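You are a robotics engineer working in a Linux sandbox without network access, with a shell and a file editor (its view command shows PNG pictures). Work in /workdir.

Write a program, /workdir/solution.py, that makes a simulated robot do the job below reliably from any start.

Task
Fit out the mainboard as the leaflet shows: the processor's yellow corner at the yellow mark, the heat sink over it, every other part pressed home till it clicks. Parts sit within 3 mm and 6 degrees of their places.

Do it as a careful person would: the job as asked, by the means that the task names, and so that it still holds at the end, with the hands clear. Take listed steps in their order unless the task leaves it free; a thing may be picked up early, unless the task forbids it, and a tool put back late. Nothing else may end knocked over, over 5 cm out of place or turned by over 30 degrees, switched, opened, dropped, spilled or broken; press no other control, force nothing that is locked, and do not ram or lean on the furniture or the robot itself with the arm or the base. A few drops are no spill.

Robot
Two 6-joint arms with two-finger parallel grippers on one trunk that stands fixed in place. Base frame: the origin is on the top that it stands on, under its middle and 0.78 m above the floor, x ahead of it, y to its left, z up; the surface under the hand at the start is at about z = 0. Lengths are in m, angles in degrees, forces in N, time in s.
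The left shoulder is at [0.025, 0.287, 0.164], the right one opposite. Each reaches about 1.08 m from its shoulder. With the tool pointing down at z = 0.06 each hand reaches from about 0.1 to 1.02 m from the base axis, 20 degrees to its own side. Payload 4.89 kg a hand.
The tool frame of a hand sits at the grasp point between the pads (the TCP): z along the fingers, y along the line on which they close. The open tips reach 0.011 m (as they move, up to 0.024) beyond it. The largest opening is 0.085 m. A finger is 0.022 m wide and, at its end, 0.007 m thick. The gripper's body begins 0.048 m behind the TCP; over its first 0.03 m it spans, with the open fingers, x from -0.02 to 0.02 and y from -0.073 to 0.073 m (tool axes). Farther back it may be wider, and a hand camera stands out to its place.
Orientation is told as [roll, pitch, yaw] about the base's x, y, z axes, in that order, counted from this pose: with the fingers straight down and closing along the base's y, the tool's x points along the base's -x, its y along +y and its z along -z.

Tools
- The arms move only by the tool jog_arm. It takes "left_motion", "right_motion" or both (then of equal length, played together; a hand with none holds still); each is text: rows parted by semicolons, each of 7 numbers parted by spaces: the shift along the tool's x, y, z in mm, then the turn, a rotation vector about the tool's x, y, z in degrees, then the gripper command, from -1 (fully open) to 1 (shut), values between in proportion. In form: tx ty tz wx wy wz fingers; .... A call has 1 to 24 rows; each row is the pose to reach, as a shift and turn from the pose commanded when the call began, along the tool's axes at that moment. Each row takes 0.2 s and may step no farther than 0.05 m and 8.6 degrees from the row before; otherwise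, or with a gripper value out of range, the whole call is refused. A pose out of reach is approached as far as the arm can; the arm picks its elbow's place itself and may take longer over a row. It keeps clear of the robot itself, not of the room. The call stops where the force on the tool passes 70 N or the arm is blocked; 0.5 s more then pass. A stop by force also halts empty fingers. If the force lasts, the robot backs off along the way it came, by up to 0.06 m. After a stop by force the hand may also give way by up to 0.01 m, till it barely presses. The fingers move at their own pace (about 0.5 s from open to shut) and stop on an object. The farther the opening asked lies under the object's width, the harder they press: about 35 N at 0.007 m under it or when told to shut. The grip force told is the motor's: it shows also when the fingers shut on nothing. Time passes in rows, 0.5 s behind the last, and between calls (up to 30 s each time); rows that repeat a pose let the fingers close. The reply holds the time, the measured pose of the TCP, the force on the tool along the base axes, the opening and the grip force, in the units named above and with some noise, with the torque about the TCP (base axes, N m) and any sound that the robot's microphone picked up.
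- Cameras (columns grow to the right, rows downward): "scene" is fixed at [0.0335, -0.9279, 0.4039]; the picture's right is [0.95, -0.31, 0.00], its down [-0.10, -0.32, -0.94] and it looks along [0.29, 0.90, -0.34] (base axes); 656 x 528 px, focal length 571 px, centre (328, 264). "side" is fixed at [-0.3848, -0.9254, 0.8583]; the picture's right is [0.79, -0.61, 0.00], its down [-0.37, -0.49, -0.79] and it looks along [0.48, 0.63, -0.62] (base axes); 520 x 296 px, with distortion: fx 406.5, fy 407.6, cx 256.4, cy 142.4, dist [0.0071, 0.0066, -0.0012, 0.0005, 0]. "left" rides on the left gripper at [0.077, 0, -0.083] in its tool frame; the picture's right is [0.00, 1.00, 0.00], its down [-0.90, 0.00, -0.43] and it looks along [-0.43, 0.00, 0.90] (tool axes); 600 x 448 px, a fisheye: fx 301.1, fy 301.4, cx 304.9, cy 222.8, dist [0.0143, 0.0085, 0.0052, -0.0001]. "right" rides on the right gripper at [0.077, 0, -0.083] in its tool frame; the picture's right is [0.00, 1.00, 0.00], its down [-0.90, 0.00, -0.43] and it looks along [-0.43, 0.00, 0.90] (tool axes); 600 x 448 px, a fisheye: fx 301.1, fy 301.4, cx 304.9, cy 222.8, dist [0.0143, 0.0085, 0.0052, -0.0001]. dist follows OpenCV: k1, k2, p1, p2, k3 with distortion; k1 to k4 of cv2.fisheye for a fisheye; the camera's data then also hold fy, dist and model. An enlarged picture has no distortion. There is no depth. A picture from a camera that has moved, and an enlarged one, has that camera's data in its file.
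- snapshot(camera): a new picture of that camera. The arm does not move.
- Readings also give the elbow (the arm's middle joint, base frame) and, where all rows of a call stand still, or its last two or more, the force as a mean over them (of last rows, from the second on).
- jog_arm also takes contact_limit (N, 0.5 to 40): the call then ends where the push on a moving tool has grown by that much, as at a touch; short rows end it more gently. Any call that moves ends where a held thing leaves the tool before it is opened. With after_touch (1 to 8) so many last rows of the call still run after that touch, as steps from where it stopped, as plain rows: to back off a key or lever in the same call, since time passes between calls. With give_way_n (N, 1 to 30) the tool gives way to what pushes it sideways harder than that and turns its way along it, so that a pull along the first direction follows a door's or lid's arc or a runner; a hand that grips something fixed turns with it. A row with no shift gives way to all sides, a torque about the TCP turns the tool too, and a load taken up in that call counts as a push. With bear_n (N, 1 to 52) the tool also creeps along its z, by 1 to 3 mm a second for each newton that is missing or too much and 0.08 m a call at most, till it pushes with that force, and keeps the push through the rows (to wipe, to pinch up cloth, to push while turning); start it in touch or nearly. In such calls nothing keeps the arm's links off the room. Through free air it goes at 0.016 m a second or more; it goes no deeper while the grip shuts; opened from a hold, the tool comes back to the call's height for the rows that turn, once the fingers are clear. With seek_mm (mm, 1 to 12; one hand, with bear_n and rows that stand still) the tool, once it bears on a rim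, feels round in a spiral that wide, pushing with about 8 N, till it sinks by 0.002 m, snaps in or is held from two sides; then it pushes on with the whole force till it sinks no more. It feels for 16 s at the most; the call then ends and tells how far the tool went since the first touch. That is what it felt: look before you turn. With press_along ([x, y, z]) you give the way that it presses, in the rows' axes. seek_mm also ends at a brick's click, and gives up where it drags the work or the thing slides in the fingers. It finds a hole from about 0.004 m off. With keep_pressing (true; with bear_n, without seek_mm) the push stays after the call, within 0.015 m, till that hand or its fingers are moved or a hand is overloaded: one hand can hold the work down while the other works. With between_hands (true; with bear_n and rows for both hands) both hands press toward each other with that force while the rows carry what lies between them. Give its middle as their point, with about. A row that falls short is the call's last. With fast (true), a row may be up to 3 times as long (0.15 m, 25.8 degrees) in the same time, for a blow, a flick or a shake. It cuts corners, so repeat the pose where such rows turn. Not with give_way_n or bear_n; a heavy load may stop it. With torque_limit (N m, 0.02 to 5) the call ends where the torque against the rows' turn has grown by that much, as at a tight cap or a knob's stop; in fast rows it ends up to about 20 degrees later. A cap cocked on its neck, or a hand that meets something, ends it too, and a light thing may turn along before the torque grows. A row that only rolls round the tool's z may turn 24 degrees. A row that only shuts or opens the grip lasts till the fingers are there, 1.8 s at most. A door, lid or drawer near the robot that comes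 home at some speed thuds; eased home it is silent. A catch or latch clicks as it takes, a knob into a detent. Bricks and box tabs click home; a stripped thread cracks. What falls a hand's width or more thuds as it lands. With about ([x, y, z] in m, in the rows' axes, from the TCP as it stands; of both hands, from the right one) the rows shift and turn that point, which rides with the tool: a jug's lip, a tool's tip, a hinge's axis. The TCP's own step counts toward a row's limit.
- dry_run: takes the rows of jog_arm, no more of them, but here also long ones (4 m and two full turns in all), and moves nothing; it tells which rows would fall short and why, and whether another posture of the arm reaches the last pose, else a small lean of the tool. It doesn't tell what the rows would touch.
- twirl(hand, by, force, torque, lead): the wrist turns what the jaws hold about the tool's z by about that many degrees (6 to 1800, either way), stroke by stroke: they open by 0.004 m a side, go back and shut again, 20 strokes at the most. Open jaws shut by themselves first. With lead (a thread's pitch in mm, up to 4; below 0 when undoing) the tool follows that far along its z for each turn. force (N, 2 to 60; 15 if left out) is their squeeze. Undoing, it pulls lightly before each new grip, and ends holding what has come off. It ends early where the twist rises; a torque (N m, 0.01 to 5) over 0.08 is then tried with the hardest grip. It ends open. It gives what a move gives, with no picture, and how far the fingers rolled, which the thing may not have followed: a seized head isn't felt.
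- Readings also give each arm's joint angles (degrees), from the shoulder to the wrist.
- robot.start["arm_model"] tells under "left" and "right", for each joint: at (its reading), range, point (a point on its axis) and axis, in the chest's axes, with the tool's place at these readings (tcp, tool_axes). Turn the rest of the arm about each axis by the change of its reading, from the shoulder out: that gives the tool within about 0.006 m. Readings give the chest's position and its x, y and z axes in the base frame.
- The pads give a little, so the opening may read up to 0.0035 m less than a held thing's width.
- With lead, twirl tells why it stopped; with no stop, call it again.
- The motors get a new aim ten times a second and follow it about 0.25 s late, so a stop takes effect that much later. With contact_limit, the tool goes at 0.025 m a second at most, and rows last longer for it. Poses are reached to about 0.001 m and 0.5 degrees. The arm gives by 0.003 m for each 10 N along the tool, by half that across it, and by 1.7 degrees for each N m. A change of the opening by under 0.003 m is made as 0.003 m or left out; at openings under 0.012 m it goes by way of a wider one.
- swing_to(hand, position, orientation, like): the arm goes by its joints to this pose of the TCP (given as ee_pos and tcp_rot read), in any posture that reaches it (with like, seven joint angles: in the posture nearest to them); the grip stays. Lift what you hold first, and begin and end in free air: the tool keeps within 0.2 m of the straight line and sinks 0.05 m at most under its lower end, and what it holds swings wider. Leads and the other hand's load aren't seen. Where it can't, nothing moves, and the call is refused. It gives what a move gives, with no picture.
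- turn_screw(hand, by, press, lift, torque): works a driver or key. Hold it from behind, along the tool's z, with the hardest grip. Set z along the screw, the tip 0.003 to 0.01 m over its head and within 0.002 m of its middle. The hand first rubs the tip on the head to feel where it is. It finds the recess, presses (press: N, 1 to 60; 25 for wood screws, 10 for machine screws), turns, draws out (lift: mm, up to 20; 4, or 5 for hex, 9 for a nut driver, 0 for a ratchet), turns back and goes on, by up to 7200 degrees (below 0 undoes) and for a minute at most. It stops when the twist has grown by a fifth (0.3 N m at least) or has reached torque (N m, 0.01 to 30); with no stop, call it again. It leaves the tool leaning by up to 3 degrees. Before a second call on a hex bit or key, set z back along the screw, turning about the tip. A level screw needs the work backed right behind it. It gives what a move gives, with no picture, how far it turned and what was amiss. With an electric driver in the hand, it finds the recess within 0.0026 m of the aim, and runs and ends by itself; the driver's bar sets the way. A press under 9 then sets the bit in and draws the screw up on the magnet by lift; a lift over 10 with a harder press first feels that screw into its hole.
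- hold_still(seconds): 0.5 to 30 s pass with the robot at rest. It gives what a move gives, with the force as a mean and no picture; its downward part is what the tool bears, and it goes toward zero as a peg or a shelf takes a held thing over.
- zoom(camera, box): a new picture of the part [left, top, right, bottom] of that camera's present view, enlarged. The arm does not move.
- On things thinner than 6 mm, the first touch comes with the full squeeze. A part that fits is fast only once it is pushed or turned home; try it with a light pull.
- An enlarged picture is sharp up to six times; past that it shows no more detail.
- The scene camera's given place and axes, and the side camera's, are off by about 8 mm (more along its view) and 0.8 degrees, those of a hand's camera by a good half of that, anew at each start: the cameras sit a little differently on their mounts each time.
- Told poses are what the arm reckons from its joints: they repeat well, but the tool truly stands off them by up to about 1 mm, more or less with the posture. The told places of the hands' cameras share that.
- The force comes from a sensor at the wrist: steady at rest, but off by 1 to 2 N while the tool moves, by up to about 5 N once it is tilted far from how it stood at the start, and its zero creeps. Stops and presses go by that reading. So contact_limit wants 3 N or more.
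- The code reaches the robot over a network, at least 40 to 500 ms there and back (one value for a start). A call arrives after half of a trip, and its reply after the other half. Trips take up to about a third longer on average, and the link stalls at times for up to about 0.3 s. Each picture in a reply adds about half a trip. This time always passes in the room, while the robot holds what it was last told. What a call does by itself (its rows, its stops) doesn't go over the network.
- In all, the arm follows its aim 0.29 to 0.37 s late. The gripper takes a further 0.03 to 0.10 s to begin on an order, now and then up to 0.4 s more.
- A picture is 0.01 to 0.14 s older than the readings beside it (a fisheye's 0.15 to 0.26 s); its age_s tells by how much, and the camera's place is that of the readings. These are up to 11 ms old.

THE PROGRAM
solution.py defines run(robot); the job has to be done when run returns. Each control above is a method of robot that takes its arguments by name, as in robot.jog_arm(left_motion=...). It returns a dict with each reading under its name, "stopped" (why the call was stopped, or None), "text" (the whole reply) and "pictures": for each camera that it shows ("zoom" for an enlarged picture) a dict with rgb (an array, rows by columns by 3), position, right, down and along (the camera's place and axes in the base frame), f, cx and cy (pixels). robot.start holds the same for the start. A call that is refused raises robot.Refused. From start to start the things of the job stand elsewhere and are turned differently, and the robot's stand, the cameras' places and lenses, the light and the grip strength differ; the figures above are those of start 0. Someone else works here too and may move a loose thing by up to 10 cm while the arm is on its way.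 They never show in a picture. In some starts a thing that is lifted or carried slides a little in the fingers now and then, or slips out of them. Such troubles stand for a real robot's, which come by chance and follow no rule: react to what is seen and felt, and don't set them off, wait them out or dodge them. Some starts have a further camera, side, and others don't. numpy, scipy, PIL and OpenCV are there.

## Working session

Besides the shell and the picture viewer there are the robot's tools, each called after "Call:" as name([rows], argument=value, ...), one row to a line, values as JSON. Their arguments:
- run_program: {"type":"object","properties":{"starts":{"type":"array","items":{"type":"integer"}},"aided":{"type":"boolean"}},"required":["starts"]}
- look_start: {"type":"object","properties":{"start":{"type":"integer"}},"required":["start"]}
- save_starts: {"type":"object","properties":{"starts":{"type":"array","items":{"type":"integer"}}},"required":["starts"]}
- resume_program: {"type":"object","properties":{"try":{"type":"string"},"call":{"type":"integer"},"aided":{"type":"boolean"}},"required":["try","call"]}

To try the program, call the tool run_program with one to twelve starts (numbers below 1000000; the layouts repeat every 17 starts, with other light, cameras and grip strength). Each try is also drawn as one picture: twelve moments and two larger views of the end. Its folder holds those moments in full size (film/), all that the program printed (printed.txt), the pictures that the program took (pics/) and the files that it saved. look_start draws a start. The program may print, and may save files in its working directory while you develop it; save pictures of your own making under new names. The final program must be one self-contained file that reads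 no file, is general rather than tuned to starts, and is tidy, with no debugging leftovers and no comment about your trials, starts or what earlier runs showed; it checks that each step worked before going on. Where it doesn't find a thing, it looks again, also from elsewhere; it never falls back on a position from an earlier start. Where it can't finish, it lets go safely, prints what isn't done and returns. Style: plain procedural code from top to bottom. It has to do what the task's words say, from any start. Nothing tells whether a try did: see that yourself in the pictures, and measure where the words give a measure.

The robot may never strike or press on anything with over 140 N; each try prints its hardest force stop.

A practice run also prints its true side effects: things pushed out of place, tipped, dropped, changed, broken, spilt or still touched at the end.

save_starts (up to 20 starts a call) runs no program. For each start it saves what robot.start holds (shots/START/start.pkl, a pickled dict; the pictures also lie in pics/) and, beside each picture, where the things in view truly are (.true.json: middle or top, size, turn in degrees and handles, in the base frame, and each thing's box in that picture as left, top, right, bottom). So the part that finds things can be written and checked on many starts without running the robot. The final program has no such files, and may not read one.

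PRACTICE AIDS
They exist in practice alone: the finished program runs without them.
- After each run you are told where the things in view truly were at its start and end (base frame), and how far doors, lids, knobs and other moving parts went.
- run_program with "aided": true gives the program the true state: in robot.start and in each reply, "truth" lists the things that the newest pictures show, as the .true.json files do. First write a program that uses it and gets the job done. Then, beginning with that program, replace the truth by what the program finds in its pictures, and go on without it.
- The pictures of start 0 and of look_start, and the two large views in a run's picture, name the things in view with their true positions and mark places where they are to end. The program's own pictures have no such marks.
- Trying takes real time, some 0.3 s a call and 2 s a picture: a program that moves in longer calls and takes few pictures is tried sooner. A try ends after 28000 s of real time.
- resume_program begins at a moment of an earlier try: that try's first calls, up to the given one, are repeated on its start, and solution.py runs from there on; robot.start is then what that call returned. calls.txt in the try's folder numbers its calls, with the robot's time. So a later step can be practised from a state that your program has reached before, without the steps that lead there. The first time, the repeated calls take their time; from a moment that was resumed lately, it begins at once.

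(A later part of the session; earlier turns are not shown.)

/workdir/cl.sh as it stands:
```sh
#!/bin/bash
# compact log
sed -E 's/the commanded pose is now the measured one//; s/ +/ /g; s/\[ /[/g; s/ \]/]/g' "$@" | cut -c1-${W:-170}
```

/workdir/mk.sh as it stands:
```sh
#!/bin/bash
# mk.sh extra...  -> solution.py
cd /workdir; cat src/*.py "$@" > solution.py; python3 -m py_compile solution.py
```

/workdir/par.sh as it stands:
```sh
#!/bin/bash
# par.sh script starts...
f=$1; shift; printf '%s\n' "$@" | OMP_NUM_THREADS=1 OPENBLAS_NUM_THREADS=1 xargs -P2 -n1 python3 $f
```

Call:
run_program(starts=[0,2,3,4,6,7], aided=true)

```text
start 0: the program ran to its end; ended at 353 s after 193 calls; force stops 0; side effects: none; picture: runs/037_start0/film.png
truly, at the start (base frame, m): processor middle [0.288, -0.214, 0.017], turned -89.0 degrees; round heat sink middle [0.526, -0.253, 0.018], turned -93.0 degrees; chipset heat sink middle [0.309, -0.4, 0.013], turned -123.0 degrees; regulator heat sink middle [0.339, -0.17, 0.012], turned 10.0 degrees; regulator heat sink middle [0.335, -0.263, 0.015], turned 88.0 degrees; coin cell middle [0.289, -0.272, 0.017], turned -89.0 degrees; beeper middle [0.634, -0.313, 0.007], turned 167.0 degrees; red memory stick middle [0.233, 0.27, 0.026], turned -76.0 degrees; red memory stick middle [0.24, 0.244, 0.026], turned -76.0 degrees; red memory stick middle [0.246, 0.218, 0.026], turned -76.0 degrees; red memory stick middle [0.253, 0.192, 0.026], turned -76.0 degrees; push pin middle [0.372, -0.452, 0.007], turned -112.0 degrees; push pin middle [0.21, -0.436, 0.007], turned -57.0 degrees; push pin middle [0.509, -0.155, 0.007], turned -125.0 degrees; push pin middle [0.449, -0.172, 0.007], turned 117.0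 degrees; processor fan middle [0.491, -0.385, 0.008], turned 95.0 degrees
truly, at the end (base frame, m): processor middle [0.288, -0.214, 0.017], turned -89.0 degrees; round heat sink middle [0.526, -0.253, 0.018], turned -93.0 degrees; chipset heat sink middle [0.309, -0.4, 0.013], turned -123.0 degrees; regulator heat sink middle [0.339, -0.17, 0.012], turned 10.0 degrees; regulator heat sink middle [0.335, -0.263, 0.015], turned 88.0 degrees; coin cell middle [0.266, -0.026, 0.019], turned -144.0 degrees; beeper middle [0.634, -0.313, 0.007], turned 167.0 degrees; red memory stick middle [0.233, 0.27, 0.026], turned -76.0 degrees; red memory stick middle [0.24, 0.244, 0.026], turned -76.0 degrees; red memory stick middle [0.246, 0.218, 0.026], turned -76.0 degrees; red memory stick middle [0.253, 0.192, 0.026], turned -76.0 degrees; push pin middle [0.372, -0.452, 0.007], turned -112.0 degrees; push pin middle [0.21, -0.436, 0.007], turned -57.0 degrees; push pin middle [0.509, -0.155, 0.007], turned -125.0 degrees; push pin middle [0.449, -0.172, 0.007], turned 117.0 degrees; processor fan middle [0.491, -0.385, 0.008], turned 95.0 degrees

start 2: the program ran to its end; ended at 169 s after 116 calls; force stops 0; side effects: none; picture: runs/037_start2/film.png
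truly, at the start (base frame, m): processor middle [0.28, -0.222, 0.017], turned -90.0 degrees; round heat sink middle [0.485, -0.245, 0.018], turned -90.0 degrees; chipset heat sink middle [0.28, -0.35, 0.017], turned -90.0 degrees; regulator heat sink middle [0.341, -0.176, 0.012], turned -65.0 degrees; regulator heat sink middle [0.423, -0.326, 0.011], turned -163.0 degrees; coin cell middle [0.28, -0.28, 0.017], turned -90.0 degrees; beeper middle [0.528, -0.127, 0.007], turned 13.0 degrees; red memory stick middle [0.198, 0.268, 0.026], turned -78.0 degrees; red memory stick middle [0.204, 0.242, 0.026], turned -78.0 degrees; red memory stick middle [0.209, 0.215, 0.026], turned -78.0 degrees; red memory stick middle [0.215, 0.189, 0.026], turned -78.0 degrees; push pin middle [0.335, -0.428, 0.007], turned 121.0 degrees; push pin middle [0.43, -0.277, 0.007], turned 177.0 degrees; push pin middle [0.577, -0.356, 0.007], turned 169.0 degrees; push pin middle [0.241, -0.137, 0.017], turned 0.0 degrees; processor fan middle [0.642, -0.23, 0.008], turned 23.0 degrees
truly, at the end (base frame, m): processor middle [0.395, 0.0, 0.019], turned -90.0 degrees; round heat sink middle [0.485, -0.245, 0.018], turned -90.0 degrees; chipset heat sink middle [0.28, -0.35, 0.017], turned -90.0 degrees; regulator heat sink middle [0.341, -0.176, 0.012], turned -65.0 degrees; regulator heat sink middle [0.423, -0.326, 0.011], turned -163.0 degrees; coin cell middle [0.28, -0.28, 0.017], turned -90.0 degrees; beeper middle [0.528, -0.127, 0.007], turned 13.0 degrees; red memory stick middle [0.198, 0.268, 0.026], turned -78.0 degrees; red memory stick middle [0.204, 0.242, 0.026], turned -78.0 degrees; red memory stick middle [0.209, 0.215, 0.026], turned -78.0 degrees; red memory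 stick middle [0.215, 0.189, 0.026], turned -78.0 degrees; push pin middle [0.335, -0.428, 0.007], turned 121.0 degrees; push pin middle [0.43, -0.277, 0.007], turned 177.0 degrees; push pin middle [0.577, -0.356, 0.007], turned 169.0 degrees; push pin middle [0.241, -0.137, 0.017], turned 0.0 degrees; processor fan middle [0.642, -0.23, 0.008], turned 23.0 degrees

start 3: the program ran to its end; ended at 325 s after 182 calls; force stops 0; side effects: none; picture: runs/037_start3/film.png
truly, at the start (base frame, m): processor middle [0.28, -0.272, 0.017], turned -90.0 degrees; round heat sink middle [0.504, -0.301, 0.018], turned -54.0 degrees; chipset heat sink middle [0.127, -0.291, 0.009], turned 59.0 degrees; regulator heat sink middle [0.324, -0.223, 0.007], turned -1.0 degrees; regulator heat sink middle [0.331, -0.38, 0.02], turned -90.0 degrees; coin cell middle [0.28, -0.33, 0.017], turned -90.0 degrees; beeper middle [0.167, -0.374, 0.007], turned 23.0 degrees; red memory stick middle [0.233, 0.239, 0.026], turned -78.0 degrees; red memory stick middle [0.239, 0.213, 0.026], turned -78.0 degrees; red memory stick middle [0.244, 0.186, 0.026], turned -78.0 degrees; red memory stick middle [0.249, 0.16, 0.026], turned -78.0 degrees; push pin middle [0.212, -0.287, 0.007], turned 150.0 degrees; push pin middle [0.521, -0.409, 0.007], turned 104.0 degrees; push pin middle [0.445, -0.415, 0.007], turned 47.0 degrees; push pin middle [0.334, -0.275, 0.015], turned 115.0 degrees; processor fan middle [0.396, -0.514, 0.008], turned -127.0 degrees
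truly, at the end (base frame, m): processor middle [0.28, -0.272, 0.017], turned -90.0 degrees; round heat sink middle [0.504, -0.301, 0.018], turned -54.0 degrees; chipset heat sink middle [0.127, -0.291, 0.009], turned 59.0 degrees; regulator heat sink middle [0.324, -0.223, 0.007], turned -1.0 degrees; regulator heat sink middle [0.331, -0.38, 0.02], turned -90.0 degrees; coin cell middle [0.266, -0.076, 0.019], turned 127.0 degrees; beeper middle [0.167, -0.374, 0.007], turned 23.0 degrees; red memory stick middle [0.233, 0.239, 0.026], turned -78.0 degrees; red memory stick middle [0.239, 0.213, 0.026], turned -78.0 degrees; red memory stick middle [0.244, 0.186, 0.026], turned -78.0 degrees; red memory stick middle [0.249, 0.16, 0.026], turned -78.0 degrees; push pin middle [0.212, -0.287, 0.007], turned 150.0 degrees; push pin middle [0.521, -0.409, 0.007], turned 104.0 degrees; push pin middle [0.445, -0.415, 0.007], turned 47.0 degrees; push pin middle [0.335, -0.274, 0.015], turned 25.0 degrees; processor fan middle [0.396, -0.514, 0.008], turned -127.0 degrees

start 4: the program ran to its end; ended at 179 s after 124 calls; force stops 0; side effects: none; picture: runs/037_start4/film.png
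truly, at the start (base frame, m): processor middle [0.28, -0.222, 0.017], turned -90.0 degrees; round heat sink middle [0.471, -0.227, 0.018], turned -90.0 degrees; chipset heat sink middle [0.117, -0.258, 0.009], turned 144.0 degrees; regulator heat sink middle [0.185, -0.105, 0.007], turned -10.0 degrees; regulator heat sink middle [0.331, -0.33, 0.02], turned -90.0 degrees; coin cell middle [0.28, -0.28, 0.017], turned -90.0 degrees; beeper middle [0.465, -0.396, 0.007], turned 173.0 degrees; red memory stick middle [0.32, 0.285, 0.026], turned -88.0 degrees; red memory stick middle [0.321, 0.258, 0.026], turned -88.0 degrees; red memory stick middle [0.322, 0.231, 0.026], turned -88.0 degrees; red memory stick middle [0.323, 0.204, 0.026], turned -88.0 degrees; push pin middle [0.099, -0.061, 0.007], turned -3.0 degrees; push pin middle [0.574, -0.401, 0.007], turned -108.0 degrees; push pin middle [0.534, -0.315, 0.007], turned 145.0 degrees; push pin middle [0.513, -0.366, 0.007], turned -27.0 degrees; processor fan middle [0.33, -0.436, 0.008], turned -84.0 degrees
truly, at the end (base frame, m): processor middle [0.395, 0.0, 0.019], turned -90.0 degrees; round heat sink middle [0.471, -0.227, 0.018], turned -90.0 degrees; chipset heat sink middle [0.117, -0.258, 0.009], turned 144.0 degrees; regulator heat sink middle [0.185, -0.105, 0.007], turned -10.0 degrees; regulator heat sink middle [0.331, -0.33, 0.02], turned -90.0 degrees; coin cell middle [0.28, -0.28, 0.017], turned -90.0 degrees; beeper middle [0.465, -0.396, 0.007], turned 173.0 degrees; red memory stick middle [0.32, 0.285, 0.026], turned -88.0 degrees; red memory stick middle [0.321, 0.258, 0.026], turned -88.0 degrees; red memory stick middle [0.322, 0.231, 0.026], turned -88.0 degrees; red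 memory stick middle [0.323, 0.204, 0.026], turned -88.0 degrees; push pin middle [0.099, -0.061, 0.007], turned -3.0 degrees; push pin middle [0.574, -0.401, 0.007], turned -108.0 degrees; push pin middle [0.534, -0.315, 0.007], turned 145.0 degrees; push pin middle [0.513, -0.366, 0.007], turned -27.0 degrees; processor fan middle [0.33, -0.436, 0.008], turned -84.0 degrees

start 6: the program ran to its end; ended at 328 s after 179 calls; force stops 0; side effects: none; picture: runs/037_start6/film.png
truly, at the start (base frame, m): processor middle [0.243, -0.289, 0.017], turned -88.0 degrees; round heat sink middle [0.55, -0.248, 0.018], turned -80.0 degrees; chipset heat sink middle [0.2, -0.405, 0.013], turned -180.0 degrees; regulator heat sink middle [0.292, -0.273, 0.015], turned -89.0 degrees; regulator heat sink middle [0.37, -0.438, 0.015], turned 54.0 degrees; coin cell middle [0.245, -0.347, 0.017], turned -88.0 degrees; beeper middle [0.199, -0.207, 0.007], turned -114.0 degrees; red memory stick middle [0.26, 0.251, 0.026], turned -87.0 degrees; red memory stick middle [0.261, 0.224, 0.026], turned -87.0 degrees; red memory stick middle [0.262, 0.197, 0.026], turned -87.0 degrees; red memory stick middle [0.263, 0.17, 0.026], turned -87.0 degrees; push pin middle [0.175, -0.292, 0.007], turned 121.0 degrees; push pin middle [0.107, -0.091, 0.007], turned -170.0 degrees; push pin middle [0.388, -0.219, 0.007], turned 148.0 degrees; push pin middle [0.483, -0.52, 0.007], turned 119.0 degrees; processor fan middle [0.427, -0.299, 0.008], turned 60.0 degrees
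truly, at the end (base frame, m): processor middle [0.41, 0.17, 0.002], turned -45.0 degrees; round heat sink middle [0.55, -0.248, 0.018], turned -80.0 degrees; chipset heat sink middle [0.2, -0.405, 0.013], turned -180.0 degrees; regulator heat sink middle [0.292, -0.273, 0.015], turned -89.0 degrees; regulator heat sink middle [0.37, -0.438, 0.015], turned 54.0 degrees; coin cell middle [0.216, -0.076, 0.019], turned 59.0 degrees; beeper middle [0.199, -0.207, 0.007], turned -114.0 degrees; red memory stick middle [0.26, 0.251, 0.026], turned -87.0 degrees; red memory stick middle [0.261, 0.224, 0.026], turned -87.0 degrees; red memory stick middle [0.262, 0.197, 0.026], turned -87.0 degrees; red memory stick middle [0.263, 0.17, 0.026], turned -87.0 degrees; push pin middle [0.175, -0.292, 0.007], turned 121.0 degrees; push pin middle [0.107, -0.091, 0.007], turned -170.0 degrees; push pin middle [0.388, -0.219, 0.007], turned 148.0 degrees; push pin middle [0.483, -0.52, 0.007], turned 119.0 degrees; processor fan middle [0.427, -0.299, 0.008], turned 60.0 degrees

start 7: the program ran to its end; ended at 239 s after 126 calls; force stops 0; side effects: none; picture: runs/037_start7/film.png
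truly, at the start (base frame, m): processor middle [0.261, -0.225, 0.017], turned -92.0 degrees; round heat sink middle [0.479, -0.264, 0.018], turned -97.0 degrees; chipset heat sink middle [0.284, -0.338, 0.017], turned -149.0 degrees; regulator heat sink middle [0.311, -0.255, 0.02], turned -92.0 degrees; regulator heat sink middle [0.392, -0.327, 0.012], turned -82.0 degrees; coin cell middle [0.259, -0.283, 0.017], turned -92.0 degrees; beeper middle [0.475, -0.4, 0.007], turned -85.0 degrees; red memory stick middle [0.328, 0.293, 0.026], turned -98.0 degrees; red memory stick middle [0.324, 0.266, 0.026], turned -98.0 degrees; red memory stick middle [0.32, 0.239, 0.026], turned -98.0 degrees; red memory stick middle [0.316, 0.213, 0.026], turned -98.0 degrees; push pin middle [0.261, -0.402, 0.009], turned -93.0 degrees; push pin middle [0.439, -0.176, 0.007], turned 2.0 degrees; push pin middle [0.217, -0.436, 0.007], turned -62.0 degrees; push pin middle [0.162, -0.077, 0.007], turned -57.0 degrees; processor fan middle [0.603, -0.313, 0.008], turned 117.0 degrees
truly, at the end (base frame, m): processor middle [0.261, -0.225, 0.017], turned -92.0 degrees; round heat sink middle [0.479, -0.264, 0.018], turned -97.0 degrees; chipset heat sink middle [0.284, -0.338, 0.017], turned -149.0 degrees; regulator heat sink middle [0.311, -0.255, 0.02], turned -92.0 degrees; regulator heat sink middle [0.392, -0.327, 0.012], turned -82.0 degrees; coin cell middle [0.266, -0.026, 0.019], turned -175.0 degrees; beeper middle [0.475, -0.4, 0.007], turned -85.0 degrees; red memory stick middle [0.328, 0.293, 0.026], turned -98.0 degrees; red memory stick middle [0.324, 0.266, 0.026], turned -98.0 degrees; red memory stick middle [0.32, 0.239, 0.026], turned -98.0 degrees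; red memory stick middle [0.316, 0.213, 0.026], turned -98.0 degrees; push pin middle [0.261, -0.402, 0.009], turned -93.0 degrees; push pin middle [0.439, -0.176, 0.007], turned 2.0 degrees; push pin middle [0.217, -0.436, 0.007], turned -62.0 degrees; push pin middle [0.162, -0.077, 0.007], turned -57.0 degrees; processor fan middle [0.603, -0.313, 0.008], turned 117.0 degrees
```

```bash
cd /workdir; for s in 0 3 6 7 2 4; do echo "## $s"; cat runs/037_start$s/log.txt | ./cl.sh | sed -e 's/before TRUE.*//; s/to \([a-zA-Z]*\) .*cpu/\1 cpu/' | cut -c1-110 | grep -E "PLAN|TROUBLE|blocked|no move|RESULT|failed|search|nudge|press|light|sought" | paste - - | head -10; done; cp -r src bak/c13a; ./par.sh t10.py 3 16
```

```text
## 0
[10] == PLAN coin cell right (1, -120, 0) cost 4.79 None cpu 6	[51] == PLAN coin cell left (1, 0, 1) cost 6.11 tray cpu 21
[85] note TROUBLE coin cell slipped out	[85] note searching coin cell 0
[129] == PLAN coin cell left (1, -180, 1) cost 5.76 tray cpu 41	[206] == PLAN coin cell right (1, -120, 0) cost 4.79 None cpu 52
[248] == PLAN coin cell left (1, 0, 1) cost 5.76 tray cpu 66	[308] == PLAN coin cell right (1, -30, 1) cost 4.06 board cpu 70
[344] press [265.6 -26.2 43.6] F [-4.6 -1.3 32.4] w 0.0 heard: snap 	[352] RESULT True
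## 3
[12] == PLAN coin cell right (1, -120, 0) cost 4.79 None cpu 6	[58] == PLAN coin cell left (1, -180, 1) cost 5.76 tray cpu 29
[96] note TROUBLE coin cell missed	[108] == PLAN coin cell left (1, -180, 0) cost 6.11 tray cpu 49
[176] == PLAN coin cell right (1, -135, 1) cost 7.58 None cpu 55	[214] == PLAN coin cell left (1, 0, 0) cost 5.76 tray cpu 71
[280] == PLAN coin cell right (1, -30, 1) cost 4.06 board cpu 76	[316] press [265.6 -75.9 43.5] F [-0.2 -0.9 23.2] w 0.0 heard: snap 
[324] RESULT True	
## 6
[13] == PLAN coin cell right (1, -120, 0) cost 5.18 None cpu 6	[53] note no move coin cell
[73] == PLAN processor left (0, 0, 0) cost 2.03 None cpu 22	[132] == PLAN coin cell left (1, -165, 0) cost 7.78 tray cpu 40
[172] note TROUBLE coin cell missed	[192] == PLAN coin cell left (1, -165, 1) cost 7.78 tray cpu 54
[232] note put failed stopped in row 10 (left hand): the held thing left the tool; 	[232] note TROUBLE coin cell stopped in row 10 (left hand): the held thing left the tool; 
[232] note searching coin cell 0	[267] == PLAN coin cell left (1, -15, 1) cost 7.78 board cpu 65
[320] press [216.1 -75.5 43.5] F [-2.1 0.9 30.3] w 0.0 heard: snap 	[328] RESULT True
## 7
[14] == PLAN coin cell right (1, -120, 0) cost 5.26 None cpu 7	[67] == PLAN coin cell left (1, 0, 1) cost 6.11 tray cpu 25
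[107] note TROUBLE coin cell missed	[113] == PLAN coin cell left (1, 0, 0) cost 5.76 tray cpu 42
[180] == PLAN coin cell right (1, -30, 1) cost 4.06 board cpu 46	[238] RESULT True
## 2
[11] == PLAN processor right (0, -135, 1) cost 3.62 None cpu 2	[53] == PLAN processor right (0, -180, 0) cost 3.03 tray cpu 11
[83] == PLAN processor right (0, -120, 0) cost 3.32 None cpu 16	[126] == PLAN processor left (0, 0, 1) cost 2.03 board cpu 22
[169] RESULT True	
## 4
[10] == PLAN processor right (0, -135, 1) cost 3.62 None cpu 2	[49] == PLAN processor left (0, -180, 1) cost 3.03 tray cpu 11
[104] == PLAN processor right (0, -135, 1) cost 3.62 None cpu 16	[146] == PLAN processor left (0, 0, 0) cost 2.03 board cpu 23
[179] RESULT True	
All parts are fitted.
3 calls 505 pics 223 clock 1086 cpu 85 regulator1>None(l-60) beeper>None(r-135) beeper>tray(l-45) pin1>tray(r-60) pin2>tray(r-60) pin3>tray(r-60) pin4>tray(r-60) yellowcard>None(l110) yellowcard>boar(r70) aside card 18 True bluecard>boar(l70) aside card 14 True
All parts are fitted.
16 calls 440 pics 199 clock 955 cpu 132 regulator1>None(r-45) regulator2>None(r-90) regulator2>None(r-60) !!('no move', 'beeper') pin1>tray(r-60) beeper>None(l-105) beeper>tray(l-45) pin2>tray(l-60) pin3>None(r-90) pin3>tray(r-45) pin4>None(l-90) pin4>tray(l-45) yellowcard>boar(l70) aside card 16 True bluecard>None(l0) bluecard>boar(l30) aside card 14 True
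```

```bash
cd /workdir && ./mk.sh dbg.py && wc -l solution.py src/*.py && cat dbg.py | head -120
```

```text
  2511 solution.py
   138 src/a_geom.py
   128 src/b_fit.py
   251 src/c_arm.py
   151 src/d_things.py
   142 src/e_move.py
   105 src/f_look.py
   297 src/g_plan.py
   115 src/h_calib.py
   357 src/h_find.py
   418 src/i_handle.py
   337 src/j_job.py
  4950 total

# ==== DEV ONLY
import pickle,time,re,os
np.set_printoptions(suppress=True,precision=2,linewidth=200)
def overlay(view,items,scale=1,gain=1.3):
    im=(255*(view['rgb'][:,:,::-1]/255.)**(1/gain)).astype('u1'); im=cv2.resize(im,None,fx=scale,fy=scale,interpolation=cv2.INTER_CUBIC)
    for it in items:
        shape,pose=it[:2]; col=it[2] if len(it)>2 else (255,0,255)
        for u in project(view,apply(pose,shape['points'][visible_edges(shape,pose,view)])):
            u=(u+.5)*scale-.5; cv2.circle(im,(int(u[0]*16),int(u[1]*16)),12,col,-1,cv2.LINE_AA,4)
    return im
def save(tag,v):
    d={k:x for k,x in v.items() if k not in('edges','tints','rgb')}; d['jpg']=cv2.imencode('.jpg',v['rgb'][:,:,::-1],[1,97])[1]
    d['things']={n:dict(t) for n,t in things.items()}; d['held']=dict(held); d['gains']=dict(gains)
    pickle.dump(d,open(tag+'.pkl','wb'))
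def keep(tag,view,items=()):
    save(tag,view); cv2.imwrite(tag+'.jpg',overlay(view,items))
def P(T): return to_step(T)
LIMIT=[3400]; COUNT=[0]; PLAIN=('mount','fingers','note'); LASTFIND=[None]; SEEN=set()
def log(*a):
    with open('log.txt','a') as f: print(f"[{now['reply']['clock']:.0f}]",*[round(float(x),2) if isinstance(x,float) else x for x in a],file=f)
def short(n): return n.replace(' heat sink','').replace('memory ','').replace('push ','').replace(' ','')
TRUE={'memory stick':'red memory stick','fan':'processor fan','blue card':'video adapter','yellow card':'network adapter'}
def err(name,T):
    k=NAMES[name]; m=apply(T,KINDS[k]['middle']); tr=now['reply'].get('truth') or []
    if isinstance(tr,dict): tr=tr.get('things',[])
    c=sorted([t for t in tr if t['name']==TRUE.get(k,k)],key=lambda t:np.linalg.norm(np.array(t['centre'])*1000-m))
    return ('TRUE-', (np.array(c[0]['centre'])*1000-m).round(1),'tilt',c[0].get('tilt')) if c else ()
def DEBUG(tag,*a):
    r=now['reply']
    if r['clock']>LIMIT[0]: LIMIT[0]=1e9; log('TIME LIMIT'); raise now['robot'].Refused('time')
    if tag=='save': COUNT[0]+=1; save(f'{COUNT[0]:03d}_{a[0]}',a[1])
    elif tag in PLAIN:
        log(tag,*a)
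        if a and isinstance(a[0],str) and a[0] in('DONE','missing'):
            pickle.dump(dict(things=things,mount=mount,gains=gains,fitted=fitted,now={k:v for k,v in now.items() if k not in('robot','reply')},clock=r['clock'],cpu=time.process_time()),open(f'state{len(fitted):02d}.pk','wb'))
    elif tag=='find':
        LASTFIND[0]=sorted([round(float(t[0]),2) for t in a[1]],reverse=True)[:3]
        if LASTFIND[0][0]<.55: log('find',a[0],LASTFIND[0])
    elif tag=='close':
        name,views=a; COUNT[0]+=1; f=f"{COUNT[0]:03d}_close_{short(name)}"; T=things[name]['pose']
        log(f,len(views),LASTFIND[0],'at',middle_of(name).round(1),'up',T[:3,2],'x',T[:3,0],*err(name,T))
        for k,v in enumerate(views[:6]): v['name']=name; keep(f+'abcdef'[k],v,[(KINDS[NAMES[name]]['shape'],T)])
    elif tag=='change':
        v,before,ch=a; COUNT[0]+=1; save(f'{COUNT[0]:03d}_change',v); cv2.imwrite(f'{COUNT[0]:03d}_changeb.jpg',np.hstack([v['rgb'][:,:,::-1]//(2-ch[:,:,None]),before[:,:,::-1]]))
    elif tag=='plan':
        name,plan,fx,places=a
        log('== PLAN',name,*((plan[0],plan[1]['way'],'cost %.2f'%plan[1]['cost'],'to',fx,P(places[plan[3]]).round(0)) if plan else ('NONE',)),'cpu %.0f'%time.process_time())
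    elif len(a)==4:
        name,view,pose,score=a; COUNT[0]+=1; f=f"{COUNT[0]:03d}_{tag}_{short(name)}"
        log(f,'moved',P(shift(*-middle_of(name))@pose@inverse(things[name]['pose'])@shift(*middle_of(name))).round(1),'score %.2f'%score,*err(name,pose),*(('before',*err(name,things[name]['pose'])) if tag=='hand' and err(name,pose) else ()))
        for k,v in enumerate(view if isinstance(view,list) else [view]):
            v['name']=name; v['fitted']=pose; keep(f+'abc'[k],v,[(KINDS[things[name]['kind']]['shape'],pose)])
    else:
        hand=a[0]; heard=[l for l in r['text'].split('\n') if l.startswith('heard')]; st=r.get('stopped') or ''
        st='touch' if 'changed by as much' in st else st[:160]
        log(tag,tool_of(hand)[:3,3].round(1),'F',np.array(r[hand+'_wrist_force']),'w %.1f'%opening_of(hand),*heard,st,P(inverse(a[1])@tool_of(hand)@held[hand][1]).round(1) if len(a)>1 and held[hand] else "")
        if tag in('sought','lost'): log('   TEXT:',' | '.join(l for l in r['text'].split('\n') if not re.match(r'(left_|right_|chest|clock)',l))[:400])
_ra=robot_agrees
def robot_agrees(hand,poses):
    ok=_ra(hand,poses)
    if not ok:
        key=(hand,tuple(poses[-1][:3,3].round(0)),round(now['reply']['clock']))
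        if key not in SEEN:
            SEEN.add(key); some=[poses[n] for n in np.unique(np.linspace(0,len(poses)-1,24).round().astype(int))]
            log('disagrees',hand,aim_of(hand)[:3,3].round(0),'->',poses[-1][:3,3].round(0),len(poses),now['robot'].dry_run(**rows_text(hand,some))['text'][22:200])
    return ok
_jog=jog
def jog(hand,poses,opening=None,**o):
    st=_jog(hand,poses,opening,**o); t=now['reply']['text']
    if st and ('contact_limit' not in o and 'bear_n' not in o or 'changed by' not in st and 'bear_n' not in o) or ('heard' in t and 'snap' not in t): log('!! jog',hand,st,[l for l in t.split('\n') if l.startswith('heard')],tool_of(hand)[:3,3].round(0),[l[:200] for l in t.split('\n') if 'short' in l])
    return st
```

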